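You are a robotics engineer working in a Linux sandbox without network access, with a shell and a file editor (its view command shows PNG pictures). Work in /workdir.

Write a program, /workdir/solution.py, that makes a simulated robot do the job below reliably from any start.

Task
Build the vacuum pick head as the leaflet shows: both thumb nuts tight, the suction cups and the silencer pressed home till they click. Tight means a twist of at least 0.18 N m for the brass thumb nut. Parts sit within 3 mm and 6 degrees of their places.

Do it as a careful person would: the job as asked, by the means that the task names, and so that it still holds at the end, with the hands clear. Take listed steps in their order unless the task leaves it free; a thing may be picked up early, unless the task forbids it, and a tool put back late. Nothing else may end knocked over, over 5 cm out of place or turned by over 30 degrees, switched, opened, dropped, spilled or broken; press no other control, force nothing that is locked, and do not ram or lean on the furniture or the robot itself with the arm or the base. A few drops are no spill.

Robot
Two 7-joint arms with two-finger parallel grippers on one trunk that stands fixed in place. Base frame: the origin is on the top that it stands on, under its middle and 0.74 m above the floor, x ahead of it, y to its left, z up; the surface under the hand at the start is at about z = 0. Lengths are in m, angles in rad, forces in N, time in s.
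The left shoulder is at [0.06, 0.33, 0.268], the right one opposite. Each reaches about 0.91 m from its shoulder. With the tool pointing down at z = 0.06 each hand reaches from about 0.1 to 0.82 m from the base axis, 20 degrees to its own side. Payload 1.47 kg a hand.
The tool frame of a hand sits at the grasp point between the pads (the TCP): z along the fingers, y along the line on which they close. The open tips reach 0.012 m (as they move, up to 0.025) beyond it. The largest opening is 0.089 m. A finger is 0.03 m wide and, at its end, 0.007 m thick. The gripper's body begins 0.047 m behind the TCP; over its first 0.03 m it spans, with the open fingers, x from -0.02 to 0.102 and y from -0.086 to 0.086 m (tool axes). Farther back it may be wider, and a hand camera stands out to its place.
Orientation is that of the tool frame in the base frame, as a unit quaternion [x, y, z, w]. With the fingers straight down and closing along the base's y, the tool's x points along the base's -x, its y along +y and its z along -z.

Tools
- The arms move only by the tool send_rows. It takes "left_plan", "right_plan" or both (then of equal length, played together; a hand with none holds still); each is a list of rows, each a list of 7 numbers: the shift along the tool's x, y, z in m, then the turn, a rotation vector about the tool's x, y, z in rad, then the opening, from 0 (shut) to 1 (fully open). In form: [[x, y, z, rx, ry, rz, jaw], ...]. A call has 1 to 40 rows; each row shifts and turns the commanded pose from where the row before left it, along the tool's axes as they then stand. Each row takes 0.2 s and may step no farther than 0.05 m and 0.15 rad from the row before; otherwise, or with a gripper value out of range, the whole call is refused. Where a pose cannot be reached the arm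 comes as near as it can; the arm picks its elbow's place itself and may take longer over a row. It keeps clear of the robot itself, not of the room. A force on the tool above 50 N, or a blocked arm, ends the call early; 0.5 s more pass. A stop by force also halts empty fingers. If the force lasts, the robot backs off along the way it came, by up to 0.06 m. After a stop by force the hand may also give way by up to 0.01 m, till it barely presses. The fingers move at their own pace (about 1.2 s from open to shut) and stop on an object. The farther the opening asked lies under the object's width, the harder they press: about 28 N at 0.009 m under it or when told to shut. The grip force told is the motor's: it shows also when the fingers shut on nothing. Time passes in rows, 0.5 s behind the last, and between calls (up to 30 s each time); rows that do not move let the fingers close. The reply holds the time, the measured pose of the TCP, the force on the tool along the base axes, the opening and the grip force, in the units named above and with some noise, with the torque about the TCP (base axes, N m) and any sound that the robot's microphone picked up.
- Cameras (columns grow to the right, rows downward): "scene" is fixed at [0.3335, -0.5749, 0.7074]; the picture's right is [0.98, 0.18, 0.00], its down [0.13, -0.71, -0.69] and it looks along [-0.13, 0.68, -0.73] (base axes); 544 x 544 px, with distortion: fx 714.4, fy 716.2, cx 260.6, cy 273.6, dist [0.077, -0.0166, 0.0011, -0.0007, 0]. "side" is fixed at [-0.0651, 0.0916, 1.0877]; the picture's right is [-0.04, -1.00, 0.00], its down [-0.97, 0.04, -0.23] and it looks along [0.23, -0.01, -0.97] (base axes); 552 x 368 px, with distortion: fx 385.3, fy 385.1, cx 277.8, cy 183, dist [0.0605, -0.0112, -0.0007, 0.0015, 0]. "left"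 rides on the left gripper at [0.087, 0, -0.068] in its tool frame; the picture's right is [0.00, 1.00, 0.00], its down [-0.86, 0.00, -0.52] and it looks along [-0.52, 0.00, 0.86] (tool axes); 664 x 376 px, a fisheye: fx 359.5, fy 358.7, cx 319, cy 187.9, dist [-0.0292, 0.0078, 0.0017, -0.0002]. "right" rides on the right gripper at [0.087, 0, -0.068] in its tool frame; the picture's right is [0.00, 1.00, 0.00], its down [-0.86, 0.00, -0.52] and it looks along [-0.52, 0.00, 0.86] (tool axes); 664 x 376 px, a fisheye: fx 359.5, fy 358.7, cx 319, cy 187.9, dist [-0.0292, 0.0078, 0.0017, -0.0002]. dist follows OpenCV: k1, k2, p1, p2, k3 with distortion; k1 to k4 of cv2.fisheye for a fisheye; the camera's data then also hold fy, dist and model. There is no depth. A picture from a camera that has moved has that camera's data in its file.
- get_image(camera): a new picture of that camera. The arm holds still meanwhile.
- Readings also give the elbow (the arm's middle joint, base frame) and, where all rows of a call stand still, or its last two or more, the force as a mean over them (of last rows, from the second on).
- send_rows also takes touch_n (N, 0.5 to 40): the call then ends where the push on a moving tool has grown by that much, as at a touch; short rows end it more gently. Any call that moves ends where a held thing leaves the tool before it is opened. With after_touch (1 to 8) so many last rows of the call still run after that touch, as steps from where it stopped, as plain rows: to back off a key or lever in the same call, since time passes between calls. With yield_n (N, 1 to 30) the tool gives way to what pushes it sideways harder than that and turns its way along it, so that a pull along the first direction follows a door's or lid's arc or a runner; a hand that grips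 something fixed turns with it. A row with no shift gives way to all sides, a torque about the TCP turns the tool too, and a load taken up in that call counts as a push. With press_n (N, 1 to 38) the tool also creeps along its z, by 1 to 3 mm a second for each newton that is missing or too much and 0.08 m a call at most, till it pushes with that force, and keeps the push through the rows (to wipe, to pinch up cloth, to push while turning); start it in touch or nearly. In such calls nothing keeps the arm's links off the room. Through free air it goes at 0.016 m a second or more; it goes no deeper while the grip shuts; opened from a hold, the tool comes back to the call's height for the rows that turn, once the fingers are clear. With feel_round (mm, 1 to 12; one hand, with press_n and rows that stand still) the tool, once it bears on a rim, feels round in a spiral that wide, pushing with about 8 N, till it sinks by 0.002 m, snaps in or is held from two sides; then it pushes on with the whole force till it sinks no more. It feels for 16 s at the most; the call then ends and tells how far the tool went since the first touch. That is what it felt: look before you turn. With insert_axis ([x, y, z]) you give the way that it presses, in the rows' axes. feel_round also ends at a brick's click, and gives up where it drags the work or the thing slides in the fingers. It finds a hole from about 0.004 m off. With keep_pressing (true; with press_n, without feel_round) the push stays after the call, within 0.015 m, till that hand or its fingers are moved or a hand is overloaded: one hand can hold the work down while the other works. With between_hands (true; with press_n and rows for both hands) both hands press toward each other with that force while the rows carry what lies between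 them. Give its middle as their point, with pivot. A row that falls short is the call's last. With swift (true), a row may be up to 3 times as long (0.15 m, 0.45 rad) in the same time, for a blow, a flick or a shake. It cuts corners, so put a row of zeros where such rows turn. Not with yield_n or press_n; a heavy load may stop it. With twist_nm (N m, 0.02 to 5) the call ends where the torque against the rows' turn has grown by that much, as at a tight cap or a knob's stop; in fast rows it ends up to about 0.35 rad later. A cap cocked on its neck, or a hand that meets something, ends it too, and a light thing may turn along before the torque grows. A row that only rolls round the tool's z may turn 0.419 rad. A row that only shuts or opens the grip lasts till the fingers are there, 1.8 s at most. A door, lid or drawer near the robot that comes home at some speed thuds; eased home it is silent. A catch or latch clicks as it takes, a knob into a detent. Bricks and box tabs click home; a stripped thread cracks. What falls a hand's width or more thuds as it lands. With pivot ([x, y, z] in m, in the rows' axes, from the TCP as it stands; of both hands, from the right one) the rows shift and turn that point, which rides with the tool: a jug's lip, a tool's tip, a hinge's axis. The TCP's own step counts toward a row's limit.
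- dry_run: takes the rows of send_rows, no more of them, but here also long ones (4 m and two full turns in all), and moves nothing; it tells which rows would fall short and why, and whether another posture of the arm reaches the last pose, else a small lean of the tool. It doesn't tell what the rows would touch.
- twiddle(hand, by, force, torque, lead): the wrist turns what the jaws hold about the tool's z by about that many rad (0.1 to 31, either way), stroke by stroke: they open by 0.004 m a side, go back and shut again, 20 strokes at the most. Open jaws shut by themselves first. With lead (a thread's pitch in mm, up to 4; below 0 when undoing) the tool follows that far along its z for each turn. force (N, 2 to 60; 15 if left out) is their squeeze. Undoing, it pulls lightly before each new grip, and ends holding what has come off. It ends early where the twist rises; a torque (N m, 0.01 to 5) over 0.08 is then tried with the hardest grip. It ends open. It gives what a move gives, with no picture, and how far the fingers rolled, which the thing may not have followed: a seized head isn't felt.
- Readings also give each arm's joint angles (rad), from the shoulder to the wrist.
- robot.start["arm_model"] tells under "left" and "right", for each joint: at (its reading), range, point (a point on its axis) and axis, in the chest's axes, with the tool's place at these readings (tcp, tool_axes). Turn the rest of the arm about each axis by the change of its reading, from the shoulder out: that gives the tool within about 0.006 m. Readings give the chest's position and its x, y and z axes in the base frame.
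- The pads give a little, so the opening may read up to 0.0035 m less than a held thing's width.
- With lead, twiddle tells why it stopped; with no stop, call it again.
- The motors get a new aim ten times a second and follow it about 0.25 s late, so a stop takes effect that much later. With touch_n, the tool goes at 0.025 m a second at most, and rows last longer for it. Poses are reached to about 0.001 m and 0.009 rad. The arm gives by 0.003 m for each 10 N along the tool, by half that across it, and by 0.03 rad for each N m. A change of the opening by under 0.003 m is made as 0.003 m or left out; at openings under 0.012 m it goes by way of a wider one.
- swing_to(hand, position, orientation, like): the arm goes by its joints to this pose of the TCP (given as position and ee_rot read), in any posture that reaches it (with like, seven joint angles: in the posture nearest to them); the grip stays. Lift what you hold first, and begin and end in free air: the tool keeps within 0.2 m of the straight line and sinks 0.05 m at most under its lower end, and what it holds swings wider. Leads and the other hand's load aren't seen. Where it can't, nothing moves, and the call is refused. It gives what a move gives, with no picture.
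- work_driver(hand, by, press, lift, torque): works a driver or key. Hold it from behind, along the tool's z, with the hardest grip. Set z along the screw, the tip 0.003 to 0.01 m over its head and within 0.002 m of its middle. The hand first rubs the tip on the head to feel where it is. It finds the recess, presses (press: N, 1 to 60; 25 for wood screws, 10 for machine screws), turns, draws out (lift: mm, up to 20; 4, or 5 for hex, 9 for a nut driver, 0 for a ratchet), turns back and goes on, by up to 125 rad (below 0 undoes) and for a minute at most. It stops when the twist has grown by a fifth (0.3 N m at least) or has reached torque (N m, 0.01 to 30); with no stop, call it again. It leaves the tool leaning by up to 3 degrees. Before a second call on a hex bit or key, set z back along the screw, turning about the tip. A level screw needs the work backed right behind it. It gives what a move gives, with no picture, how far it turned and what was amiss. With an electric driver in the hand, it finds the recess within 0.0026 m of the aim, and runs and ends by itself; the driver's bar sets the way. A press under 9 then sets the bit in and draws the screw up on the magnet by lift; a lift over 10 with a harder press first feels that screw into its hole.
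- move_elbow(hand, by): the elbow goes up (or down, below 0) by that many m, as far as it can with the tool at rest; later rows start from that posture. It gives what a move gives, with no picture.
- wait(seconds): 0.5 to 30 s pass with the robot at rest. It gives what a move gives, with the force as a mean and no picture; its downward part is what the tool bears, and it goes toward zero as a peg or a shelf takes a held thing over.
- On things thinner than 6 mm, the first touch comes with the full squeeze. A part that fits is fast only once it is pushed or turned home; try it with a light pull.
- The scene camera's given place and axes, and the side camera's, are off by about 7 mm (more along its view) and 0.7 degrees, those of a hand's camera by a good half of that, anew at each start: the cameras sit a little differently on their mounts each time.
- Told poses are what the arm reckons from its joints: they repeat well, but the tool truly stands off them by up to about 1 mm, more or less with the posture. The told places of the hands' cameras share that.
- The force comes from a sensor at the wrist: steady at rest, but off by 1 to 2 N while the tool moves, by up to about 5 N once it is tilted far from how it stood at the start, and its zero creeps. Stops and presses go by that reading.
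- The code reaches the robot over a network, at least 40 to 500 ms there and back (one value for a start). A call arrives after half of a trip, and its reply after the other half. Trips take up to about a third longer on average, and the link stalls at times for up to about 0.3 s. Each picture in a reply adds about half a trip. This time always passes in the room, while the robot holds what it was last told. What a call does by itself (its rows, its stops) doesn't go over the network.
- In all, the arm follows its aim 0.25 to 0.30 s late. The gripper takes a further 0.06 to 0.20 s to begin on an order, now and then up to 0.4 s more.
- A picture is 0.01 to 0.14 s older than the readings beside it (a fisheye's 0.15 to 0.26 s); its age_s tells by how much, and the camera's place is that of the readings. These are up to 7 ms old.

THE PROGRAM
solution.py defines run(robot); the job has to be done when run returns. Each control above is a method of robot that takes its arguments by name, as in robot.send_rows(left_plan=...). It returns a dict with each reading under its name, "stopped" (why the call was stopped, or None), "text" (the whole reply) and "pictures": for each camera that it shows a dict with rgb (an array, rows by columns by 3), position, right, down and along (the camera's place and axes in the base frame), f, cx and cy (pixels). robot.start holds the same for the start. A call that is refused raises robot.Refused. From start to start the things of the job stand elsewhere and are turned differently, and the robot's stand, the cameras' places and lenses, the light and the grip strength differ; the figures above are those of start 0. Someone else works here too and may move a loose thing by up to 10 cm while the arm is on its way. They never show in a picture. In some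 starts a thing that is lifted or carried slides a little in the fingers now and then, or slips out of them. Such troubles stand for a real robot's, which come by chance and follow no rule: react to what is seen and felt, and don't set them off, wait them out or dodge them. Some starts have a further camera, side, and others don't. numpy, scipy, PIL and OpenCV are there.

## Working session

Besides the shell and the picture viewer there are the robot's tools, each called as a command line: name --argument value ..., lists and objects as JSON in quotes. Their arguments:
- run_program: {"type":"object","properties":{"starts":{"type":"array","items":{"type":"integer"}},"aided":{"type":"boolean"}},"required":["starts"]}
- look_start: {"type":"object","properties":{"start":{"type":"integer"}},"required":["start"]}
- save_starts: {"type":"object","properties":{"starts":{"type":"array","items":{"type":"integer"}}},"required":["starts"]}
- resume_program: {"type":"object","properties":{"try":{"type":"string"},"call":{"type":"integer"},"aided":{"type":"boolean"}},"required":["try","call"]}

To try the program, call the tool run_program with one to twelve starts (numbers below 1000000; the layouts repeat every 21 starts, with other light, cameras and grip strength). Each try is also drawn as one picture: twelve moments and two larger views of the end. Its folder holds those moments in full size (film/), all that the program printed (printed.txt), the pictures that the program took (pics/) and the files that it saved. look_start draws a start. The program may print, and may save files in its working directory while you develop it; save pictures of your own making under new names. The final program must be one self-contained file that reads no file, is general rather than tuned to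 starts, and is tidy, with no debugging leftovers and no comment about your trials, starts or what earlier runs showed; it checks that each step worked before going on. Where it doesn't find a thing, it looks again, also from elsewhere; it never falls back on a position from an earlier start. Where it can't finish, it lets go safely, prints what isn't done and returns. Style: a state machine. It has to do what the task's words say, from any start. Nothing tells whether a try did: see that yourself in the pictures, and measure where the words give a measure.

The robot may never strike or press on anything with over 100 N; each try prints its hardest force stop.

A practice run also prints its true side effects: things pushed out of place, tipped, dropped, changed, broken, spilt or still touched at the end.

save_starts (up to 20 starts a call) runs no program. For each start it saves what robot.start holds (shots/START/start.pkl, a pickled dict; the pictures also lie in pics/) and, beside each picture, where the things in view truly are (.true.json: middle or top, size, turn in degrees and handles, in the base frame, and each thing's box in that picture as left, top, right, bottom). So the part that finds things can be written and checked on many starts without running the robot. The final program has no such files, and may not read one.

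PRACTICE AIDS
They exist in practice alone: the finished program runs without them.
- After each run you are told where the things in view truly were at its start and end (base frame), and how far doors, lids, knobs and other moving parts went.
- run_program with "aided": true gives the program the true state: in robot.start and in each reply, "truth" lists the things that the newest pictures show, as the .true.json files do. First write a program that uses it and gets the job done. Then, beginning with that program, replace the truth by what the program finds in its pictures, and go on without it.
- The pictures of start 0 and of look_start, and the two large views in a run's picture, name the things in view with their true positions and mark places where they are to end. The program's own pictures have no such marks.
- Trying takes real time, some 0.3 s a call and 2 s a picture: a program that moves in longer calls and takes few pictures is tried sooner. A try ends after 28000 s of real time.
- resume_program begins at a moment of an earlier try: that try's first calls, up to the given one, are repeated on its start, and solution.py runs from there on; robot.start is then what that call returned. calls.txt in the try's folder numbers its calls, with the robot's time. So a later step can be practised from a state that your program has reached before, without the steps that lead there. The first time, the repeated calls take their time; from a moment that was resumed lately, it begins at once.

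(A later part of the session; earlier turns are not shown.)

```bash
cd /workdir; cat dev/c_sight.py
```

```text
# ------------------------------------------------------------------- sight

MOUNT = np.array([[0, -.8559, -.51716, .08657], [1, 0, 0, 0], [0, -.51716, .8559, -.0683], [0, 0, 0, 1]])
TABLE_GREEN = np.array([0.72, 1.0, 0.84])
CHANNELS = {"pale": (1, 0, 0), "dark": (0, -1, 0), "blue": (-.5, -.5, 1), "gold": (1, -.6, -.4)}
COMPASS = circle(0, 1.0, 0.0, 20)[:, :2]
COARSE = 4  # pixels for each cell of a coarse picture


def table_colour(pictures):
    """The table's colour in one camera: the greenest large part of its pictures."""
    pixels = np.vstack([picture["rgb"][::8, ::8].reshape(-1, 3) for picture in pictures]) + 1.0
    pixels = pixels[pixels[:, 1] > np.percentile(pixels[:, 1], 30)]
    greenness = np.log(pixels) @ [-1, 2, -1]
    return np.median(pixels[greenness > 0.8 * np.percentile(greenness, 85)], axis=0)


class View:
    """A hand camera's picture, balanced on the table's green, with what the robot itself hides."""

    def __init__(self, picture, tool, opening, mount, table, robot_beads):
        self.focal = np.array([picture["f"], picture["fy"]])
        self.centre = np.array([picture["cx"], picture["cy"]])
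        self.bend = np.r_[picture["dist"][3::-1], 1.0]
        self.size = np.array(picture["rgb"].shape[1::-1])
        self.tool, self.opening, self.robot_beads = tool, opening, robot_beads
        self.aim(mount)
        self.balance(cv2.GaussianBlur(picture["rgb"].astype(np.float32), (0, 0), 0.7), table)

    def aim(self, mount):
        self.frame = self.tool @ mount
        self.into, self.eye = inverse(self.frame), self.frame[:3, 3]
        cells = [np.arange((COARSE - 1) / 2, size, COARSE) for size in self.size]
        self.coarse_rays = self.rays(np.stack(np.meshgrid(*cells), -1))
        self.cover = np.full(self.size[::-1], np.inf, np.float32)
        fingers = place_beads(self.tool, finger_beads(self.opening))
        for spheres, in_front in ((self.robot_beads, False), (fingers, True)):
            far = np.linalg.norm(spheres[:, :3] - self.eye, axis=1)
            spots, ahead = self.project(spheres[:, :3]), carry(self.into, spheres[:, :3])[:, 2] / far
            for n in np.argsort(-far):
                if ahead[n] > 0.2:
                    radius = self.focal[0] * spheres[n, 3] / far[n] * (1.3 - 0.25 * ahead[n]) + 3
                    cv2.circle(self.cover, spots[n].round().astype(int), int(radius),
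                               0.0 if in_front else far[n] - 0.3 * spheres[n, 3], -1)

    def balance(self, rgb, table):
        """Scale the colours so that the table has its known green, and sort the pixels by colour."""
        coarse = (cv2.resize(rgb, self.coarse_rays.shape[1::-1], interpolation=cv2.INTER_AREA) + 1) / table
        alike = np.linalg.norm(np.log(coarse / coarse[..., 1:2]), axis=-1) < 0.08
        light = np.median(np.r_[coarse[alike, 1], np.ones(200)])
        self.rgb = rgb * np.float32(TABLE_GREEN / table / light)
        red, green, blue = np.moveaxis(cv2.GaussianBlur(self.rgb, (0, 0), 0.7) + np.float32(0.04), -1, 0)
        warm, cold = np.log(red / green / 0.73), np.log(blue / green / 0.845)
        plain = (warm > 0.13) & (warm < 0.65) & (np.abs(cold - 0.1) < 0.35)
        masks = {"table": (warm < 0.11) & (warm > -0.3) & (np.abs(cold) < 0.1) & (green > 0.3),
                 "blue": (cold - warm > 0.55) & (cold > 0.3),
                 "gold": (cold < -0.3) & (warm > 0.0) & (warm < 0.95),
                 "yellow": cold < -0.92,
                 "glare": (warm > 0.2) & (warm < 0.65) & (cold < 0.2) & (red > 1.2),
                 "red": warm > 0.95,
                 "pale": plain & (red > 0.95),
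                 "dark": plain & (green < 0.75)}
        self.masks = {colour: mask.astype(np.uint8) for colour, mask in masks.items()}

    def project(self, points):
        seen = carry(self.into, points)
        aside = np.hypot(seen[..., 0], seen[..., 1]) + 1e-12
        angle = np.minimum(np.arctan2(aside, seen[..., 2]), 1.5)
        scale = angle * np.polyval(self.bend, angle ** 2) / aside
        return seen[..., :2] * scale[..., None] * self.focal + self.centre

    def rays(self, spots):
        plane = (spots - self.centre) / self.focal
        angle = bent = np.linalg.norm(plane, axis=-1, keepdims=True)
        for _ in range(4):
            angle = bent / np.polyval(self.bend, angle ** 2)
        return np.concatenate([unit(plane) * np.sin(angle), np.cos(angle)], -1) @ self.frame[:3, :3].T

    def on_level(self, rays, z):
        return self.eye + rays * (self.eye[2] - z) / np.maximum(-rays[..., 2:], 0.05)

    @staticmethod
    def sample(image, spots, how=cv2.INTER_NEAREST):
        return cv2.remap(image, spots.astype(np.float32), None, how)

    def shows(self, points, solids):
        """Which points lie in the picture, hidden neither by the robot nor by these bodies."""
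        spots, far = self.project(points), np.linalg.norm(points - self.eye, axis=-1)
        inside = np.all((spots > 4) & (spots < self.size - 5), axis=-1)
        return (inside & (self.sample(self.cover, spots[None])[0] > far)
                & (solids.depth(self.eye, unit(points - self.eye)) > far - 0.002))

    def outline(self, kind, frame):
        """Points on a kind's edges as they would show here, with outward directions and channels."""
        out = []
        for rim in kind.rims:
            shown = dot(carry(inverse(frame), self.eye) - rim.points, rim.outward) > 0
            points = rim.points - np.outer(shown, rim.sink * UP)
            spots, ahead, beside = self.project(carry(frame, np.stack(
                [points, points + 1e-4 * rim.along, points + 1e-4 * rim.outward])))
            normals = unit(ahead - spots)[:, ::-1] * [1, -1]
            out.append((points, normals * np.sign(dot(normals, beside - spots))[:, None], rim.colour))
        for colour, cloud in kind.knobs:
            out.append((cloud[np.argmax(self.project(carry(frame, cloud)) @ COMPASS.T, 0)], COMPASS, colour))
        return (carry(frame, np.vstack([points for points, _, _ in out])),
                np.vstack([normals for _, normals, _ in out]),
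                np.vstack([np.tile(CHANNELS[colour], (len(points), 1)) for points, _, colour in out]))

    def edges(self, spots, normals, channels, reach):
        """How far along each normal its channel falls most steeply, in pixels; nan where it doesn't."""
        steps = np.arange(-reach - 1.5, reach + 1.6, 0.5)
        lines, aside = spots[:, None] + steps[:, None] * normals[:, None], normals[:, None, ::-1] * [1, -1]
        colours = sum(self.sample(self.rgb, lines + side * aside, cv2.INTER_LINEAR) for side in (-1, 0, 1))
        profile = dot(colours, channels[:, None]) / 3
        fall = profile[:, :-4] - profile[:, 4:]
        before, here, after, steps = fall[:, :-2], fall[:, 1:-1], fall[:, 2:], steps[3:-3]
        worth = (here >= before) * (here > after) * (here > 0.06) * here * np.exp(-(steps / reach) ** 2)
        best = np.arange(len(spots)), np.argmax(worth, axis=1)
        nudge = 0.25 * (before - after)[best] / np.minimum((before - 2 * here + after)[best], -1e-6)
        return np.where(worth[best] > 0, steps[best[1]] + nudge, np.nan)

    def stencil(self, cloud, origin=(0, 0), size=None):
        """The outline of a cloud of points, filled, in the picture or in a window of it."""
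        image = np.zeros(self.size[::-1] if size is None else size, np.uint8)
        corners = np.round(8 * (self.project(cloud) - origin)).astype(np.int32)
        return cv2.fillConvexPoly(image, cv2.convexHull(corners), 1, shift=3)


@dataclass
class Fit:
    frame: np.ndarray
    quality: float  # share of the edge points in view that lie on an edge of the picture
    shown: float    # share of the edge points that are in view


def fit(sights, frame, slack, reaches, others, hinge=None, close=1.2):
    """Move a frame till the members' edges in each (view, members) lie on those of the picture.

    It moves along and about the axes of hinge, about as far as slack says for each of the six.
    The shares count for the worse of the hinge's x and y, so that a bar's ends weigh as its sides do.
    """
    hinge = frame if hinge is None else hinge
    slack, moved, start = np.asarray(slack, float), np.zeros(6), inverse(hinge) @ frame
    for reach in reaches:
        matches = []
        for view, members in sights:
            for n, (kind, place) in enumerate(members):
                points, normals, channels = view.outline(kind, frame @ place)
                shown = view.shows(points, others + Solids([(k, frame @ p) for k, p in members[n + 1:]]))
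                spots = view.project(points)
                goals = dot(spots, normals) + view.edges(spots, normals, channels, reach)
                matches.append((view, carry(start @ inverse(frame), points), normals, goals, shown))
        shown = np.concatenate([match[-1] for match in matches])
        if shown.sum() < 5:
            return Fit(frame, 0.0, 0.0)
        for _ in range(3):
            slopes, misses = [], []
            for view, local, normals, goals, _ in matches:
                points = carry(pose(moved[:3], moved[3:]), local)
                reached = dot(view.project(carry(hinge, points + 1e-5 * np.eye(4, 3)[:, None])), normals)
                pull = (reached[:3] - reached[3]).T / 1e-5
                slopes.append(np.c_[pull, np.cross(points - moved[:3], pull)])
                misses.append(goals - reached[3])
            slopes, misses = np.vstack(slopes), np.nan_to_num(np.concatenate(misses), nan=1e3)
            trust = shown / (1 + (misses / (0.3 * reach)) ** 2) ** 2 / max(0.5 * reach, 1.0) ** 2
            weighted = (slopes * slack).T * trust
            moved += slack * np.linalg.solve(weighted @ (slopes * slack) + np.eye(6),
                                             weighted @ misses - moved / np.maximum(slack, 1e-9))
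        frame = hinge @ pose(moved[:3], moved[3:]) @ start
    bearing = unit(slopes[:, :2]) ** 2
    return Fit(frame, np.min((shown & (np.abs(misses) < close)) @ bearing / (shown @ bearing + 0.3)),
               np.min(shown @ bearing / bearing.sum(axis=0)) * len(sights))


def finger_edges(opening):
    """The edges of the dark fingers that their hand's camera sees against the table."""
    y, z = opening / 2 - 0.0001, tip(opening)
    lines = [((.0157, y + .003, z - .0011), (.0157, y + .0055, z - .0011), 4, UP),
             ((.0157, y + .007, z - .003), (.0157, y + .007, z - .015), 6, (0, 1, 0))]
    if opening > 0.045:
        lines += [((-.011, y, z - .00015), (.009, y, z - .00015), 6, (0, -1, 0)),
                  ((-.01445, y, z - .005), (-.01445, y, z - .025), 6, (0, -1, 0))]
    rims = [Rim("dark", np.linspace(a, b, count) * flip, unit(np.subtract(b, a)) * flip, flip * outward)
            for a, b, count, outward in lines for flip in np.array([[1, 1, 1], [1, -1, 1]])]
    return Kind("fingers", "dark", [block(0, 0, 0, 0, 0, 0)], rims)


def calibrate(views):
    """Where a camera truly sits on its hand, from views of the fingers at several openings."""
    sights = []
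    for view in views:
        view = copy.copy(view)
        view.tool = np.eye(4)
        view.aim(MOUNT)
        view.cover[:] = np.inf
        sights.append((view, [(finger_edges(view.opening), np.eye(4))]))
    starts = [pose(shift) for shift in itertools.product((-.004, 0, .004), repeat=3)]
    rough = max((fit(sights, start, [.005] * 3 + [0] * 3, (12, 6, 3), Solids([]), MOUNT) for start in starts),
                key=lambda found: found.quality)
    found = fit(sights, rough.frame, [.005] * 3 + [.01] * 3, (4, 2, 2), Solids([]), MOUNT)
    if found.quality < 0.5:
        raise Trouble("the fingers do not show where they should")
    return inverse(found.frame) @ MOUNT


# ------------------------------------------------------- finding flat things

CELL = 0.004
GRID = np.stack(np.meshgrid(np.arange(-0.36, 0.68, CELL), np.arange(-1.0, 1.0, CELL), indexing="ij"), -1)


def from_above(views, z, solids, colours):
    """For each cell of the grid at a height: the share of the views in which it has each colour."""
    shares, total = np.zeros((len(colours),) + GRID.shape[:2], np.float32), np.zeros(GRID.shape[:2])
    for view in views:
        span = 1.5 * view.eye[2]
        window = tuple(slice(*np.clip((np.array([-span, span]) + at - first) / CELL, 0, 999).astype(int))
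                       for at, first in zip(view.eye, GRID[0, 0]))
        points = np.dstack([GRID[window], np.full(total[window].shape, z)])
        spots, far = view.project(points), np.linalg.norm(points - view.eye, axis=-1)
        free = np.isinf(solids.depth(view.eye, view.coarse_rays)).astype(np.uint8)
        weight = view.sample(free, spots / COARSE - 0.4) * (view.sample(view.cover, spots) > far) / far ** 4
        total[window] += weight
        for share, colour in zip(shares, colours):
            share[window] += weight * view.sample(view.masks[colour], spots)
    return dict(zip(colours, shares / np.float32(total + 1e-9))), total > 0


def likely_places(thing, views, solids, count=4):
    """The frames at which a thing's coloured rectangles agree best with the views."""
    members = [(kind, place) for kind, place in thing.members() if kind.face]
    face = [(colour, x + place[0, 3], y, half_x, half_y) for kind, place in members
            for colour, x, y, half_x, half_y in kind.face if kind is thing.kind or colour not in (None, "table")]
    colours = sorted({colour for colour, *_ in face if colour})
    level = 0.007 if thing.kind in (GASKET, PLATE) else 0.0
    shares, seen = from_above(views, level + max(kind.top + place[2, 3] for kind, place in members), solids, colours)
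    if not seen.any():
        return []
    window = ndimage.find_objects(seen.astype(int))[0]
    layers = {colour: (share - shares[thing.kind.colour if colour == "table" else "table"])[window]
              for colour, share in shares.items()}
    for colour in {"blue", "gold"} & set(colours):
        layers[colour] = np.minimum(2 * cv2.dilate(shares[colour][window], np.ones((3, 3))), 1)
    span = int(max(np.hypot(abs(x) + half_x, abs(y) + half_y) for _, x, y, half_x, half_y in face) / CELL) + 1
    cells = np.dstack(np.mgrid[-span:span + 1, -span:span + 1]) * CELL
    yaws = rad(np.arange(0, 360 if thing.kind in (MANIFOLD, EASEL) else 180, 5))
    scores = []
    for yaw in yaws:
        local, paint = cells @ about(2, yaw)[:2, :2], np.full(cells.shape[:2], -1)
        for colour, x, y, half_x, half_y in face:
            inside = np.all(np.abs(local - [x, y]) <= [half_x, half_y], axis=-1)
            paint[inside] = colours.index(colour) if colour else -1
        kernels = [(colour, np.float32(paint == n)) for n, colour in enumerate(colours) if n in paint]
        scores.append(sum(cv2.filter2D(layers[colour], -1, kernel / kernel.sum(), borderType=cv2.BORDER_CONSTANT)
                          for colour, kernel in kernels) / len(kernels))
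    best, turn = np.max(scores, axis=0), np.argmax(scores, axis=0)
    out = []
    while len(out) < count and best.max() > 0.25:
        cell = np.unravel_index(np.argmax(best), best.shape)
        out.append(flat(*GRID[window][cell], yaws[turn[cell]], level))
        best[np.linalg.norm(GRID[window] - GRID[window][cell], axis=-1) < 0.03] = -1
    return out


def fit_flat(thing, frame, views, others, reaches):
    """Fit a flat thing; one that may lie aslant is laid level if it nearly is."""
    sights, close = [(view, thing.members()) for view in views], 1.4 if len(views) == 1 else 2.2
    if thing.kind in (GASKET, PLATE):
        found = fit(sights, frame, (.01, .01, .008, .25, .06, .06), reaches, others, close=close)
        level = min((0.0, REST.top), key=lambda z: abs(z - found.frame[2, 3]))
        if abs(found.frame[2, 3] - level) > 0.003 or found.frame[2, 2] < np.cos(0.05):
            return found
        frame, reaches = flat(*found.frame[:2, 3], yaw_of(found.frame), level), reaches[-2:]
    elif frame[2, 2] > np.cos(0.05):
        frame = flat(*frame[:2, 3], yaw_of(frame), frame[2, 3] * (frame[2, 3] > 0.004))
    return fit(sights, frame, (.01, .01, .0005, .002, .002, .06), reaches, others, close=close)


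# ------------------------------------------------------- finding round parts

ROUND_KINDS = {"gold": (NUT, SILENCER), "blue": (CUP,)}
ATTITUDES = [(0, 0.0)] + [(1, yaw) for yaw in rad(np.arange(0, 180, 20))]


def knob_stencil(view, members, colour):
    out = np.zeros(view.size[::-1], np.uint8)
    for kind, frame in members:
        for cloud in (cloud for knob_colour, cloud in kind.knobs if knob_colour == colour):
            out |= view.stencil(carry(frame, cloud))
    return out


def disc(radius):
    return cv2.getStructuringElement(cv2.MORPH_ELLIPSE, (2 * radius + 1,) * 2)


def best_round(view, kinds, spot, coloured, plain, members):
    """The round part that best covers the coloured pixels at a spot and spares the plain ones.

    It may stand or lie, on the table or on a member. With it come the shares of both that it covers.
    """
    ray, solids = view.rays(spot), Solids(members)
    reach = int(0.026 * view.focal[0] / np.linalg.norm(view.on_level(ray, 0.02) - view.eye)) + 3
    window = spot + np.dstack(np.meshgrid(*[np.arange(-2 * reach, 2 * reach + 1)] * 2))
    depth = np.minimum(solids.depth(view.eye, view.rays(window)), view.sample(view.cover, window))
    coloured, plain, yellow = (view.sample(mask, window) for mask in (coloured, plain, view.masks["yellow"]))
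    signs = coloured - np.float32(plain)
    yellow = yellow[2 * reach - 2:2 * reach + 3, 2 * reach - 2:2 * reach + 3].mean()
    supports = [(0.0, None)] + [(frame[2, 3] + kind.top, Solids([(kind, frame)])) for kind, frame in members]
    best = (0.0, None, 0.0, 1.0)
    for level, support in supports:
        if support and (level > 0.045 or support.distance(view.on_level(ray, level + 0.01)) > 0.025):
            continue
        shown = signs * (depth > np.linalg.norm(view.on_level(ray, level + 0.012) - view.eye) - 0.004)
        for kind, (quarters, yaw) in itertools.product(kinds, ATTITUDES):
            place = about(2, yaw) @ resting(kind, quarters)
            cloud = carry(place, kind.knobs[0][1])
            centre = cloud.mean(axis=0)
            inner = view.stencil(cloud - centre + view.on_level(ray, level + centre[2]),
                                 spot - reach, (2 * reach + 1,) * 2)
            near, wide = cv2.dilate(inner, disc(1)), cv2.dilate(inner, disc(3))
            scores = (cv2.matchTemplate(np.maximum(shown, 0), np.float32(0.5 * inner + near - 0.5 * wide), cv2.TM_CCORR)
                      + cv2.matchTemplate(np.minimum(shown, 0), np.float32(inner), cv2.TM_CCORR))
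            _, score, _, (column, row) = cv2.minMaxLoc(scores)
            score *= (1 - quarters * (0.25 if kind is NUT else 0.07)) * (0.96 if support else 1.0)
            score *= 1 - 0.3 * abs(yellow - (kind is SILENCER))
            foot = view.on_level(view.rays(spot + [column - reach, row - reach]), level + centre[2]) - centre
            thing = Thing(kind, shifted(place, foot))
            if (score > best[0] and solids.distance(thing.middle) > 0.003
                    and (not support or support.distance(foot) < 0.002)):
                covered = shown[row:row + 2 * reach + 1, column:column + 2 * reach + 1][inner > 0]
                best = (score, thing, np.mean(covered > 0), np.mean(covered < 0))
    return best[1:]


def round_parts(view, colour, mask, members):
    """The loose round parts that show in a colour's mask, besides the known members."""
    known = cv2.dilate(knob_stencil(view, members, colour), disc(2))
    plain = 1 - cv2.dilate(view.masks["gold"] | view.masks["blue"] | mask, disc(1))
    coloured, found = mask * (1 - known), []
    untried = cv2.morphologyEx(coloured, cv2.MORPH_CLOSE, disc(1))
    for _ in range(14):
        _, thickness, _, spot = cv2.minMaxLoc(cv2.distanceTransform(untried, cv2.DIST_L2, 3))
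        if thickness < 2.5:
            break
        cv2.circle(untried, spot, int(2 * thickness), 0, -1)
        thing, covered, bare = best_round(view, ROUND_KINDS[colour], np.array(spot, float), coloured, plain, members)
        if covered > 0.35 and bare < 0.25 * covered:
            edges = fit([(view, thing.members())], thing.frame, (.003, .003, 0, 0, 0, .3 * attitude(thing)), (4, 2),
                        Solids(members), stance(thing), close=1.5)
            thing.frame = edges.frame
            thing.seen_from = np.linalg.norm(thing.middle - view.eye) / min(covered + bare + 0.15, 1.0) ** 2
            thing.debug = (covered, bare, edges.quality)
            if edges.quality > 0.3:
                found.append(thing)
                members = members + thing.placed()
                used = cv2.dilate(knob_stencil(view, thing.placed(), colour), disc(2)) > 0
                coloured[used] = untried[used] = 0
    return found


# ------------------------------------------------------------ what is known

class World:
    """Where the table and the things on it were last seen."""

    def __init__(self, views):
        self.things = []
        shares, _ = from_above(views, 0.0, Solids([]), ["table"])
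        green = ndimage.binary_opening(shares["table"] > 0.6, iterations=3)
        labels, _ = ndimage.label(green)
        sizes = np.bincount(labels[green])
        self.edges = ConvexHull(GRID[green & (sizes[labels] > 0.15 * sizes.max())]).equations
        self.missing = [Thing(kind, np.eye(4)) for kind in FLAT_KINDS]
        for thing in list(self.missing):
            self.search(thing, views, Solids.of(self.things))
        for view in views:
            self.note_round_parts(view, [])

    def of_kind(self, *kinds):
        return [thing for thing in self.things if thing.kind in kinds]

    def without(self, *things):
        return [thing for thing in self.things if thing not in things]

    def inland(self, points):
        """How far points lie inside the table's edges."""
        return -np.max(points[..., :2] @ self.edges[:, :2].T + self.edges[:, 2], axis=-1)

    def search(self, thing, views, others):
        """Look for a flat thing all over some views, and note it if it is there."""
        fits = [fit_flat(thing, frame, views, others, (12, 8, 4, 3))
                for frame in likely_places(thing, views, others)]
        fits = [found for found in fits if found.shown > 0.2 and others.distance(
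            carry(found.frame, (0, 0, thing.kind.top)), 0.01) > -0.001 and self.inland(found.frame[:3, 3]) > -0.2]
        best = max(fits, key=lambda found: found.quality, default=None)
        thing.debug = best
        if best and best.quality > 0.55:
            thing.frame = best.frame
            thing.seen_from = 2 * min(np.linalg.norm(thing.middle - view.eye) for view in views)
            self.missing.remove(thing)
            self.things.append(thing)

    def note_round_parts(self, view, held):
        """Keep the round parts that are hidden here or known better, and find all others anew."""
        solids = Solids.of([thing for thing in self.things if not thing.kind.round] + held)
        ground, depth = view.on_level(view.coarse_rays, 0.012), solids.depth(view.eye, view.coarse_rays)
        far = np.linalg.norm(ground - view.eye, axis=-1)
        area, open_table = (cv2.resize(np.uint8(cells), view.size, interpolation=cv2.INTER_NEAREST) for cells in (
            (self.inland(ground) > -0.015) & (far < 0.7) & (depth > 0.7 * far),
            ndimage.binary_erosion(np.isinf(depth), iterations=2, border_value=1)))
        glare = view.masks["glare"] * open_table * np.isinf(view.cover)
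        for colour, mask in (("gold", view.masks["gold"] | glare), ("blue", view.masks["blue"])):
            doubtful = []
            for thing in self.of_kind(*ROUND_KINDS[colour]):
                far = np.linalg.norm(thing.middle - view.eye)
                if far < 0.65 and view.shows(carry(thing.frame, thing.kind.knobs[0][1]), solids).mean() > 0.8:
                    inside = knob_stencil(view, thing.placed(), colour) > 0
                    there = mask[inside].mean() > 0.3 and view.masks["table"][inside].mean() < 0.3
                    if not there or far < 1.2 * thing.seen_from:
                        self.things.remove(thing)
                        doubtful += [thing] * int(there)
            members = [member for thing in self.things + held for member in thing.placed()]
            found = round_parts(view, colour, mask * area, members)
            for old in doubtful:
                rivals = [new for new in found if np.linalg.norm(old.middle - new.middle) < 0.025]
                if all(new.seen_from > 1.2 * old.seen_from for new in rivals):
                    found = [new for new in found if new not in rivals] + [old]
            self.things += found
```

```bash
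cd /workdir; cat dev/d_plan.py dev/e_arms.py dev/x_survey.py; cat tmp/lib.py
```

```text
# ------------------------------------------------------------ planning ways

FIXED_BEADS = np.vstack([POST_BEADS, base_beads("left"), base_beads("right")])
NO_LOAD = np.zeros((0, 4))
ROOMY, HIGH = 0.02, 0.33


def parked(hand):
    return around_base(hand, 0.38, rad(-130), 0.4)


def arm_beads(hand, joints):
    """Spheres that cover an arm and its hand."""
    tool, links = arm_at(hand, joints)
    return np.vstack([links, place_beads(tool, BODY_BEADS), place_beads(tool, finger_beads(WIDEST / 2))])


class Space:
    """What one arm has to keep clear of: the table, some things and the rest of the robot."""

    def __init__(self, hand, things, other_joints):
        self.hand, self.solids = hand, Solids.of(things)
        robot = np.vstack([FIXED_BEADS, arm_beads(OTHER[hand], other_joints)])
        self.tree, self.radii = cKDTree(robot[:, :3]), np.r_[robot[:, 3], 0]

    def gap(self, joints, opening, load=NO_LOAD, low=False):
        """The room to spare for each set of joint angles; with low, the fingers may be at the table."""
        tools, links = arm_at(self.hand, joints)
        groups = [(place_beads(tools, np.vstack([finger_beads(opening), load])), 0.001, 0.004),
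                  (place_beads(tools, BODY_BEADS), 0.007, 0.015), (links[:, BEAD_LINK > 2], 0.012, 0.015)]
        gaps = [np.full(len(tools), ROOMY)]
        for spheres, from_things, from_robot in groups:
            centres, radii = spheres[..., :3], spheres[..., 3]
            enough = radii.max() + from_things + ROOMY
            gaps.append(np.min(self.solids.distance(centres, enough) - radii, axis=1) - from_things)
            far, index = self.tree.query(centres, 2, distance_upper_bound=enough + 0.05)
            gaps.append(np.min(np.min(far - self.radii[index], axis=2) - radii, axis=1) - from_robot)
            if not low or spheres is not groups[0][0]:
                gaps.append(np.min(centres[..., 2] - radii, axis=1) - from_things)
        front = np.concatenate([groups[0][0][:, ::4], groups[1][0], links[:, BEAD_LINK == 6]], axis=1)[:, :, None]
        back = links[:, None, BEAD_LINK < 3]
        apart = np.linalg.norm(front[..., :3] - back[..., :3], axis=-1) - front[..., 3] - back[..., 3]
        return np.min(gaps + [apart.min(axis=(1, 2)) - 0.015], axis=0)

    def free(self, start, end, opening, load):
        """Whether a swing keeps its distance; near its ends it need be no roomier than they are."""
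        count = int(np.abs(end - start).max() / 0.06) + 3
        way = np.linspace(start, end, count)
        gaps = self.gap(way, opening, load)
        steps = np.linalg.norm(np.diff(arm_at(self.hand, way)[0][:, :3, 3], axis=0), axis=1)
        gone = np.r_[0, np.cumsum(steps)]
        needed = np.minimum(gaps[0] + 0.1 * gone, max(gaps[-1], 0) + 0.1 * (gone[-1] - gone))
        return np.all(gaps >= np.minimum(needed, ROOMY) - 0.002)

    def route(self, start, goal, opening, load=NO_LOAD):
        """The quickest chain of swings from joint angles to a tool pose, as joint angles."""
        stops = []
        for tool in (arm_at(self.hand, start)[0], goal):
            outward = np.r_[tool[:2, 3] - base_of(self.hand), 0]
            inward = unit(outward) * np.clip(np.linalg.norm(outward), 0.3, 0.45) - outward
            stops += [shifted(tool, pull * inward + max(rise, 0) * UP)
                      for pull, rise in ((0, 0.07), (1, 0.07), (0, HIGH - tool[2, 3]), (1, HIGH - tool[2, 3]))]
        stops += [around_base(self.hand, 0.33, heading, HIGH) for heading in rad([-100, -50, 0, 45, 85])]
        joints, room = posture(self.hand, np.array([goal] + stops))
        nodes = np.vstack([joints[0], start, joints[1:][room[1:] > 0]])
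        queue, done = [(0.0, 0.0, [1])], set()
        while queue:
            _, spent, chain = heapq.heappop(queue)
            last = chain[-1]
            if last in done or (len(chain) > 1 and not self.free(nodes[chain[-2]], nodes[last], opening, load)):
                continue
            if last == 0:
                return [piece for a, b in zip(chain, chain[1:]) for piece in self.pieces(nodes[a], nodes[b])]
            done.add(last)
            for n in set(range(len(nodes))) - done:
                cost = spent + 1 + np.abs(nodes[n] - nodes[last]).max()
                heapq.heappush(queue, (cost + np.abs(nodes[n] - nodes[0]).max() + (n > 0), cost, chain + [n]))
        raise Trouble("there is no free way for the arm")

    def pieces(self, start, end):
        """A swing, halved till each piece stays near its straight line."""
        points = arm_at(self.hand, np.linspace(start, end, 13))[0][:, :3, 3]
        bulge = np.linalg.norm(points - np.linspace(points[0], points[-1], 13), axis=1).max()
        if bulge < 0.16 and points[:, 2].min() > min(points[0, 2], points[-1, 2]) - 0.035:
            return [end]
        return self.pieces(start, (start + end) / 2) + self.pieces((start + end) / 2, end)


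# ------------------------------------------------------------ driving an arm

class Arm:
    """One arm: the pose and opening it was last told, and its newest readings."""

    def __init__(self, robot, hand):
        self.robot, self.hand = robot, hand
        self.note(robot.start)
        self.aim, self.width = self.tool, self.opening
        self.mount, self.tint = MOUNT, None

    def note(self, reply):
        def read(name):
            return np.array(reply[f"{self.hand}_{name}"], float)
        self.tool = pose(read("position"), Rotation.from_quat(read("ee_rot")).as_rotvec())
        self.joints, self.opening = read("joint angles"), float(read("opening"))
        self.force, self.torque = read("force"), read("wrist_torque")
        self.heard = str(reply.get("heard") or "")

    def call(self, control, **arguments):
        """Use a control and take its readings; tells whether it was stopped."""
        try:
            reply = getattr(self.robot, control)(**arguments)
        except self.robot.Refused as refusal:
            raise Trouble(f"{control} was refused: {refusal}") from refusal
        self.note(reply)
        if reply["stopped"] or "press_n" in arguments:
            self.aim = self.tool
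        return bool(reply["stopped"])

    def plan(self, rows):
        jaw = min(self.width / WIDEST, 1.0)
        return {f"{self.hand}_plan": [[*map(float, row), jaw] for row in rows]}

    def send(self, rows, **options):
        return self.call("send_rows", **self.plan(rows), **options)

    def rows(self, way, step):
        """Rows that lead in straight lines through some poses."""
        rows = []
        for start, end in zip([self.aim, *way], way):
            change = inverse(start) @ end
            shift, turn = change[:3, 3], turn_of(change)
            count = int(max(1, np.ceil(np.linalg.norm(shift) / step), np.ceil(np.linalg.norm(turn) / 0.14)))
            rows += [np.r_[carry(pose(turn=-turn * n / count), shift), turn] / count for n in range(count)]
        return rows

    def reaches(self, way):
        reply = self.robot.dry_run(**self.plan(self.rows(way, 0.03)))
        return "every row is in reach" in reply["text"]

    def move(self, *way, step=0.03):
        rows, self.aim = self.rows(way, step), way[-1]
        if self.send(rows) or np.linalg.norm(self.tool[:3, 3] - self.aim[:3, 3]) > 0.008:
            raise Trouble("a move was stopped")

    def feel(self, goal, force, step=0.004):
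        """Move toward a pose till the push grows by a force; tells whether it did."""
        rows, self.aim = self.rows([goal], step), goal
        return self.send(rows, touch_n=force)

    def swing(self, joints, tool=None):
        tool = arm_at(self.hand, joints)[0] if tool is None else tool
        if self.call("swing_to", hand=self.hand, position=tool[:3, 3].tolist(), like=joints.tolist(),
                     orientation=Rotation.from_matrix(tool[:3, :3]).as_quat().tolist()):
            raise Trouble("a swing was stopped")
        self.aim = tool

    def grip(self, width):
        if abs(width - self.width) > 0.001:
            self.width = width
            self.send([np.zeros(6)])

    def picture(self):
        self.call("wait", seconds=0.5)
        return self.robot.get_image(camera=self.hand)["pictures"][self.hand]


import pickle
def run(robot):
    arms={h:Arm(robot,h) for h in HANDS}; log=[]; last={}
    class R:
        Refused=robot.Refused; start=robot.start
        def __getattr__(s,n):
            def f(**k):
                r=getattr(robot,n)(**k)
                if 'left_position' in r: last.update({k:v for k,v in r.items() if k not in('pictures','truth','text')})
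                if n=='get_image': log.append(dict(cam=k['camera'],tag='',pic=r['pictures'][k['camera']],read=dict(last),truth=r.get('truth')))
                if n=='swing_to':
                    e=np.abs(np.array(r[k['hand']+'_joint angles'])-k['like']).max()
                    if e>.15: print('posture off',round(e,2))
                if r.get('stopped'): print(n,r['stopped'])
                return r
            return f
    for a in arms.values(): a.robot=R()
    def travel(a,T):
        way=Space(a.hand,[],arms[OTHER[a.hand]].joints).route(a.joints,T,a.opening)
        for q in way[:-1]: a.swing(q)
        a.swing(way[-1],T); return len(way)
    try:
        for a in arms.values(): a.move(shifted(a.aim,max(HIGH-a.aim[2,3],.001)*UP))
        first,second=sorted(arms.values(),key=lambda a:a.joints[0])
        n=[travel(first,parked(first.hand))]
        S=[(64,0.0),(11,.03),(-42,.06),(-95,.0888)]
        for a,order in((second,S),(first,S[::-1])):
            for hd,w in order:
                n.append(travel(a,around_base(a.hand,.33,rad(hd),HIGH,rad(12)))); a.grip(w); a.picture()
            if a is second: n.append(travel(a,parked(a.hand)))
        print(n,last['clock'])
    except Trouble as t: print('TROUBLE',t)
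    pickle.dump(log,open('log.pkl','wb'))
import pickle,sys,time,glob,os
sys.path.insert(0,'/workdir/tmp');from mont import mont
exec(''.join(open(f).read() for f in sorted(glob.glob('/workdir/dev/[a-f]_*.py'))))
def tool_read(d,h): return pose(d[h+'_position'],Rotation.from_quat(d[h+'_ee_rot']).as_rotvec())
def rbeads(d,h):
    o=OTHER[h];T,b=arm_at(o,d[o+'_joint angles']);own=arm_at(h,d[h+'_joint angles'])[1][BEAD_LINK<3]
    return np.vstack([POST_BEADS,base_beads('left'),base_beads('right'),b,own,place_beads(T,BODY_BEADS)])
def view_of(l,mounts=None,cols=None):
    h=l['cam'];d=l['read'];v=View(l['pic'],tool_read(d,h),d[h+'_opening'],MOUNT if mounts is None else mounts[h],cols[h] if cols else table_colour([l['pic']]),rbeads(d,h));v.hand=h;v.raw=l['pic']['rgb'];return v
def survey_log(s): return pickle.load(open(glob.glob(f'/workdir/runs/0[01][09]_start{s}/log.pkl')[0],'rb'))
def colours_of(L): return {h:table_colour([l['pic'] for l in L if l['cam']==h]) for h in HANDS if any(l['cam']==h for l in L)}
PAL={'table':(0,90,0),'blue':(255,80,0),'gold':(0,220,255),'red':(0,0,255),'pale':(255,255,255),'dark':(120,0,120)}
def classes(v):
    im=np.full(v.raw.shape,60,np.uint8)
    for c in PAL: im[v.masks[c]>0]=PAL[c]
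    im[np.isfinite(v.cover)]//=2
    return im
def draw(v,members,im=None,K=1,col=(255,0,255)):
    if im is None: im=cv2.resize(v.raw[...,::-1],None,fx=K,fy=K,interpolation=cv2.INTER_CUBIC)
    for kind,F in members:
        p,n,c=v.outline(kind,F);ok=v.shows(p,Solids([]))
        for u in v.project(p[ok]) if ok.any() else []: cv2.circle(im,tuple(np.round((u+.5)*K-.5).astype(int)),K//2,col,-1)
    return im
NAMES={'vacuum manifold':MANIFOLD,'sintered filter':FILTER,'hard gasket':GASKET,'cup plate':PLATE,'brass thumb nut':NUT,'suction cup':CUP,'plug-in silencer':SILENCER,'peg board':BOARD,'plate rest':REST,'pick head leaflet':EASEL}
def truth_of(L):
    T={}
    for l in L:
        for t in l['truth'] or []:
            if t['name'] in NAMES: T[(t['name'],tuple(np.round(t['centre'][:2],2)))]=t
    return list(T.values())
def compare(things,T,tol=.004):
    out=[];left=list(things);errs=[]
    for t in T:
        k=NAMES[t['name']];c=np.array(t['centre'])
        mid=lambda x:carry(x.frame,(0,0,t['size'][2]/2 if not k.round else k.top/2))
        cand=[x for x in left if x.kind is k and np.linalg.norm(mid(x)-c)<.03]
        if not cand: out.append(f"MISS {k.name}{c.tolist()}");continue
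        x=min(cand,key=lambda x:np.linalg.norm(mid(x)-c));left.remove(x);e=mid(x)-c;errs.append((k,e))
        per=360 if k in(MANIFOLD,EASEL) else 180
        dy=0 if k.round else (np.degrees(yaw_of(x.frame))-t['yaw']+per/2)%per-per/2
        dt=np.degrees(np.arccos(np.clip(x.frame[2,2],-1,1)))-t['tilt']
        if np.linalg.norm(e)>tol or abs(dy)>2 or abs(dt)>5: out.append(f"{k.name} e{(e*1e3).round().astype(int).tolist()} y{dy:.0f} t{dt:.0f}/{t['tilt']}")
    out+=[f"EXTRA {x.kind.name}{x.middle.round(3).tolist()}" for x in left]
    return out,errs
```

View /workdir/start0/pics/000_scene.png

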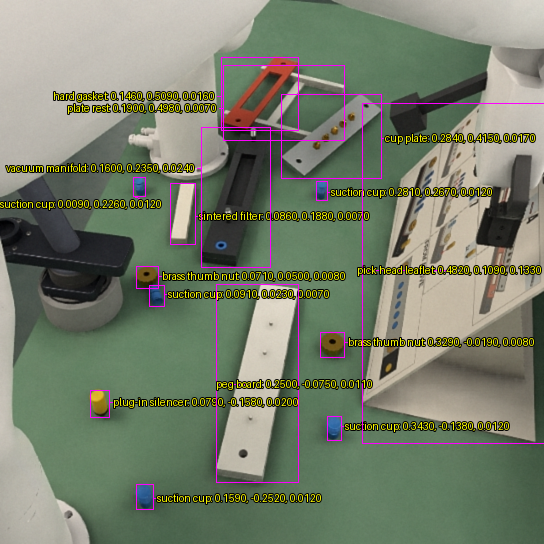

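```bash
cd /workdir; cat tmp/t14.py tmp/lay.py dev/e5.py; ls runs; ls shots/0 shots/0/pics
```

```text
exec(open('tmp/lib.py').read())
M=pickle.load(open('tmp/mounts.pkl','rb'))
S=[int(a) for a in sys.argv[1:]] or range(21,42)
for s in S:
    L=survey_log(s);C=colours_of(L);t=time.time();V=[view_of(l,M[s],C) for l in L];w=World(V);t=time.time()-t
    print(s,f'{t:.1f}s',compare(w.things,truth_of(L))[0])
if len(S)==1:
    ims=[]
    for v in V:
        im=draw(v,[m for x in w.things for m in x.placed()],K=2);ims.append(cv2.resize(im,None,fx=.5,fy=.5,interpolation=cv2.INTER_AREA))
    mont(ims,'tmp/m.png',2);mont([classes(v) for v in V],'tmp/m1.png',2,.7)
import json,pickle,numpy as np,glob,cv2
def things(s):
    th={}
    for f in glob.glob(f'shots/{s}/pics/*.true.json'):
        for t in json.load(open(f))['things']:
            k=(t['name'],tuple(t['centre']))
            if k not in th: th[k]=t
    return list(th.values())
if __name__=='__main__':
  col={'sintered filter':(200,230,240),'hard gasket':(0,0,255),'cup plate':(160,160,160),'brass thumb nut':(0,140,200),'suction cup':(255,100,0),'plug-in silencer':(0,255,255),'pick head leaflet':(255,200,255),'peg board':(255,255,255),'plate rest':(200,200,100),'vacuum manifold':(0,0,0)}
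  tiles=[]
  for s in range(21):
    d=pickle.load(open(f'shots/{s}/start.pkl','rb'))
    S=370
    im=np.full((330,660,3),(70,110,70),np.uint8)
    P=lambda x,y:(int(330-y*S),int(250-x*S))
    for y in(0.33,-0.33): cv2.circle(im,P(0.06,y),int(0.063*S),(230,230,230),-1)
    cv2.circle(im,P(0,0),3,(0,0,0),-1)
    T=things(s)
    for t in sorted(T,key=lambda t:t['centre'][2]):
        c=np.array(t['centre'][:2]);a=np.radians(t['yaw']);u=np.array([np.cos(a),np.sin(a)]);v=np.array([-u[1],u[0]])
        q=[P(*(c+u*i*t['size'][0]/2+v*j*t['size'][1]/2)) for i,j in((1,1),(1,-1),(-1,-1),(-1,1))]
        if t['name'] in('plate rest','pick head leaflet'): cv2.polylines(im,[np.array(q)],True,col[t['name']],1)
        else: cv2.fillPoly(im,[np.array(q)],col[t['name']])
        if t['tilt']>1: cv2.putText(im,str(t['tilt']),P(*c),0,0.4,(255,0,255),1)
        if t['name']=='vacuum manifold': cv2.circle(im,P(*(c+u*0.115)),4,(255,100,0),-1)
    for h in('left','right'): cv2.drawMarker(im,P(*d[h+'_position'][:2]),(0,255,0))
    cv2.putText(im,f"{s} n={len(T)} {'side' if 'side' in d['pictures'] else ''}",(5,15),0,0.5,(255,255,255),1)
    cv2.rectangle(im,(0,0),(659,329),(0,0,0),1)
    tiles.append(im)
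  cv2.imwrite('tmp/map.png',np.vstack([np.hstack(tiles[i*3:i*3+3]) for i in range(7)]))
import os,time
class Y(X):
    def __init__(s,r):
        super().__init__(r); s.cmd={h:X.tool(s,h) for h in HANDS}
    def rows(s,h,way,jaw=None,step=0.045,rs=0.14):
        m=s.tool; s.tool=lambda h:s.cmd[h]; out=X.rows(s,h,way,jaw,step,rs); del s.tool; return out
    def go(s,h,way,w=None,step=0.045,rs=0.14,quiet=True,**k):
        a=s.cmd[h]; r=X.go(s,h,way,w,step,rs,quiet,**k); b=way[-1]
        if r is None: return r
        if r['stopped'] or 'press_n' in k:
            d=unit(b[:3,3]-a[:3,3]); b=shifted(a,d*dot(s.tool(h)[:3,3]-a[:3,3],d))
        s.cmd[h]=b; return r
    def by(s,h,d,**k): return s.go(h,[shifted(s.cmd[h],d)],**k)
    def swing(s,h,T):
        r=s.call('swing_to',True,hand=h,position=list(map(float,T[:3,3])),orientation=list(map(float,Rotation.from_matrix(T[:3,:3]).as_quat())),like=list(map(float,posture(h,T)[0])))
        if r: s.cmd[h]=T
        return r
    def err(s,h,tag=''):
        T=s.tool(h);C=s.cmd[h]; print(tag,'err',((T[:3,3]-C[:3,3])*1000).round(1),(turn_of(T@inverse(C))*1000).round(0),s.last['clock'])
    def call(s,name,quiet=False,**k):
        try: r=getattr(s.r,name)(**k)
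        except s.r.Refused as e:
            print(name,'REFUSED',e); return None
        if 'left_position' in r: s.last=r
        s.note(r)
        ex={a:b for a,b in r.items() if not a.startswith(('left_','right_','chest','head','left joints','right joints')) and a not in('text','truth','pictures','stopped','clock')}
        if not quiet or r.get('stopped') or 'out of reach' in r['text'] or ex:
            h=k.get('hand') or ('left' if 'left_plan' in k else 'right')
            st=r.get('stopped'); st='touch' if st and 'changed by as much' in st else st
            print(name,h[0],r.get('clock'),st,ex,*[r.get(h+'_'+a) for a in('position','force','wrist_torque','opening','grip_force')])
        return r
def tip(w): return .011+np.sqrt(.055**2-(w/2-.009)**2)-.04204
def pick(x,h,p,yaw,w,tipz,op=.02,lean=0,to=0):
    T=tool_at([*p,tipz+tip(w)],yaw,lean); U=T@pose([0,0,-.07]); x.arc(h,U,w+op,top=.13); x.swing(h,U); x.go(h,[T],step=.02); x.err(h,'pick'); x.grip(h,to); x.by(h,[0,0,.06],step=.03); return T
def show(x,n,near=None):
    print([(t['centre'],t['yaw'],t['tilt']) for t in x.find(n) if near is None or np.hypot(*(np.array(t['centre'][:2])-near))<.08])
def begin(robot,h):
    x=Y(robot)
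    for g in HANDS: x.by(g,[0,0,max(0.001,.3-x.cmd[g][2,3])])
    x.arc(OTHER[h],PARK); return x
def A(robot):
    h='right';x=begin(robot,h)
    T=tool_at([.33,-.3,.12],rad(0)); x.arc(h,shifted(T,[0,0,.03])); x.swing(h,T); x.err(h,'swing')
    x.still(h,3,quiet=True);x.err(h,'still')
    for d in [.0003]*6+[-.0003]*6: x.by(h,[d,0,0]); x.err(h,f'dx{d}')
    for d in [.0003]*4+[-.0003]*4: x.by(h,[0,d,0]); x.err(h,f'dy{d}')
    for d in ([0,0,.02],[0,0,-.02],[0,0,-.005],[0,0,-.005],[.02,0,0],[0,0,-.01],[-.02,0,0],[0,0,-.01],[0,.02,0],[0,0,-.01],[0,-.02,0],[0,0,-.01],[0,0,.05]): x.by(h,d); x.err(h,f'{d}')
    x.still(h,10,quiet=True);x.err(h,'still')
    for k in range(3):
        x.by(h,[.03*np.cos(2*k),.03*np.sin(2*k),.02]); x.swing(h,T); x.err(h,'swing'); x.by(h,[0,0,-.02],step=.004,touch_n=3); x.err(h,'slow down')
    for a in (.003,.003,.003,.003,-.003,-.003,-.003,-.003,.1,-.1): x.go(h,[x.cmd[h]@about(2,a)]); x.err(h,f'roll{a}')
def barb(k):
    a=-1.35946; return np.array([.38998,-.56141])+.025*k*np.array([np.cos(a),np.sin(a)])
def B(robot,feel=False):
    h='right';x=begin(robot,h); yaw=-1.35946+np.pi/2*0
    for cup,k,offs in (((.391,-.172),0,(.003,.002,.001)),((.309,.145),1,(.002,0))):
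        T=pick(x,h,cup,rad(0),.015,.004); x.pic(h,'heldcup'); z0=T[2,3]+.02
        x.arc(h,tool_at([*barb(k),z0+.03],yaw),top=.1); x.swing(h,tool_at([*barb(k),z0+.02],yaw))
        for off in offs:
            x.go(h,[tool_at([*(barb(k)+[off,0]),z0+.004],yaw)],step=.01); x.err(h)
            x.by(h,[0,0,-.016],step=.002,touch_n=3); d=z0-x.tool(h)[2,3]; print('cup off',off,'depth',round(d,4))
            if feel:
                x.still(h,5,press_n=20,feel_round=4); print(round(z0-x.tool(h)[2,3],4),x.last['text'][:400]); x.cmd[h]=x.tool(h); break
            if d>.002: break
        x.pic(h,'on')
        if not feel:
            for n in range(7):
                x.by(h,[0,0,-.002],quiet=False)
                if x.last[h+'_force'][2]>28: break
        x.pic(h,'pressed'); show(x,'cup',barb(k)); x.by(h,[0,0,.008],step=.002,touch_n=12,quiet=False); x.pic(h); show(x,'cup',barb(k))
        x.grip(h,.03); x.by(h,[0,0,.07]); x.pic(h); show(x,'cup',barb(k))
    x.save()
def C(robot):
    h='right';x=begin(robot,h); yaw=rad(30); lean=rad(-25)
    p=np.array([.061,.052,.028]); T=tool_at(p,yaw,lean); U=T@pose([0,0,-.09]); x.arc(h,U,.035,top=.2); x.swing(h,U); x.pic(h); x.go(h,[T],step=.02); x.grip(h,0); x.by(h,[.03,.01,.06]); x.pic(h,'heldsil')
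    P=np.array([.24,-.1135]); z0=.028+.024; yaw=rad(45)
    x.arc(h,tool_at([*P,z0+.03],yaw,lean),top=.12); x.swing(h,tool_at([*P,z0+.02],yaw,lean))
    for off in (.003,.002,.001,0):
        x.go(h,[tool_at([*(P+[off,0]),z0+.004],yaw,lean)],step=.01); x.err(h)
        x.by(h,[0,0,-.018],step=.002,touch_n=3); d=z0-x.tool(h)[2,3]; print('sil off',off,'depth',round(d,4))
        if d>.002: break
    x.pic(h,'on')
    for n in range(9):
        x.by(h,[0,0,-.002],quiet=False)
        if x.last[h+'_force'][2]>28: break
    x.pic(h,'pressed'); show(x,'silencer'); x.by(h,[0,0,.01],step=.002,touch_n=12,quiet=False); x.grip(h,.03); x.by(h,[0,0,.07]); x.pic(h); show(x,'silencer'); x.save()
def D(robot):
    h='left';x=begin(robot,h); yaw=rad(-121)
    T=pick(x,h,(.208,.075),yaw+np.pi,.022,.0065); x.pic(h,'heldfilter')
    P=np.array([.19,-.185-.0245]); z0=T[2,3]+.024; yaw=rad(90)
    x.arc(h,tool_at([*P,z0+.05],yaw),top=.12); x.swing(h,tool_at([*P,z0+.04],yaw)); x.pic(h)
    for off in ((.003,0),(.002,0),(0,.003),(0,.002),(.0012,0),(0,0)):
        x.go(h,[tool_at([*(P+off),z0+.004],yaw)],step=.01); x.err(h)
        x.by(h,[0,0,-.016],step=.002,touch_n=3); d=z0-x.tool(h)[2,3]; print('filter off',off,'depth',round(d,4))
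    x.pic(h,'on'); x.grip(h,.032); x.by(h,[0,0,.07]); x.pic(h); show(x,'filter'); x.save()
def E(robot):
    h='right';x=begin(robot,h)
    pick(x,h,(.2401,-.19),rad(90),.048,.006)
    x.go(h,[tool_at([.32,-.19,.006+tip(.048)+.006],rad(90))]); x.by(h,[0,0,-.012],step=.002,touch_n=3); x.grip(h,.07); x.by(h,[0,0,.1]); x.pic(h); show(x,'manifold')
    C=np.array(x.find('manifold')[0]['centre'][:2])+[0,-.0245]
    for p,yaw,tz,dz in (((.2256,-.5839),1.59507-np.pi,.013,-.001),((.38998,-.56141),-1.35946,.002,.002)):
        pick(x,h,p,yaw,.048,tz); z0=.048+tip(.048)+dz
        x.arc(h,tool_at([*C,z0+.03],rad(-90)),top=.12); x.swing(h,tool_at([*C,z0+.02],rad(-90))); x.by(h,[0,0,-.016],step=.01); x.err(h)
        x.by(h,[0,0,-.016 if tz>.01 else -.03],step=.002,touch_n=3); print('depth',round(z0-x.tool(h)[2,3],4)); x.grip(h,.066); x.by(h,[0,0,.08])
    pick(x,h,(.28875,-.04686),rad(60),.028,.003)
    z0=.048+tip(.028)+.003; S=C+[0,-.097]
    T=tool_at([*S,z0+.02],rad(150)); x.arc(h,shifted(T,[0,0,.01]),top=.12); x.swing(h,T); x.by(h,[0,0,-.016],step=.01); x.err(h)
    x.by(h,[0,0,-.012],step=.001,touch_n=3); print('depth',round(z0-x.tool(h)[2,3],4),x.last["right joints allow a turn about the tool's z of"])
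    for k in range(10):
        j=x.jaw[h]; r=x.call('send_rows',right_plan=[[0,0,.00125*.4/6.283,0,0,.4,j]]*13,twist_nm=.15)
        if r['stopped']: break
        x.jaw[h]=j=.038/.0888
        x.call('send_rows',True,right_plan=[[0,0,0,0,0,0,j]]+[[0,0,0,0,0,-.4,j]]*13+[[0,0,0,0,0,0,0]]); x.jaw[h]=0
    x.pic(h); show(x,'nut',S); show(x,'manifold')
    for k in range(3): x.call('send_rows',right_plan=[[0,0,0,0,0,.03,0]]*4+[[0,0,0,0,0,0,0]]*3)
    x.pic(h); show(x,'nut',S); show(x,'manifold'); x.grip(h,.04); x.cmd[h]=x.tool(h); x.by(h,[0,0,.07]); x.pic(h); x.save()
def run(robot):
    if np.hypot(*(np.array([t for t in robot.start['truth'] if 'filter' in t['name']][0]['centre'][:2])-[.208,.075]))<.01: print('D'); return D(robot)
    for k,f in enumerate([E,A,B,C,lambda r:B(r,True)]):
        try: os.mkdir(f'/workdir/tmp/ticket{k}')
        except FileExistsError: continue
        print('exp',k); return f(robot)
003_start16
004_start8
005_start0
005_start5
006_start10
007_start10
008_start10
008_start14
008_start31
008_start52
008_start73
008_start94
009_start21
009_start22
009_start23
009_start24
009_start25
009_start26
009_start27
009_start28
009_start29
009_start30
009_start32
010_start31
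010_start33
010_start34
010_start35
010_start36
010_start37
010_start38
010_start39
010_start40
010_start41
shots/0:
pics
start.pkl

shots/0/pics:
000_left.json
000_left.png
000_left.true.json
000_right.json
000_right.png
000_right.true.json
000_scene.json
000_scene.png
000_scene.true.json
000_side.json
000_side.png
000_side.true.json
```

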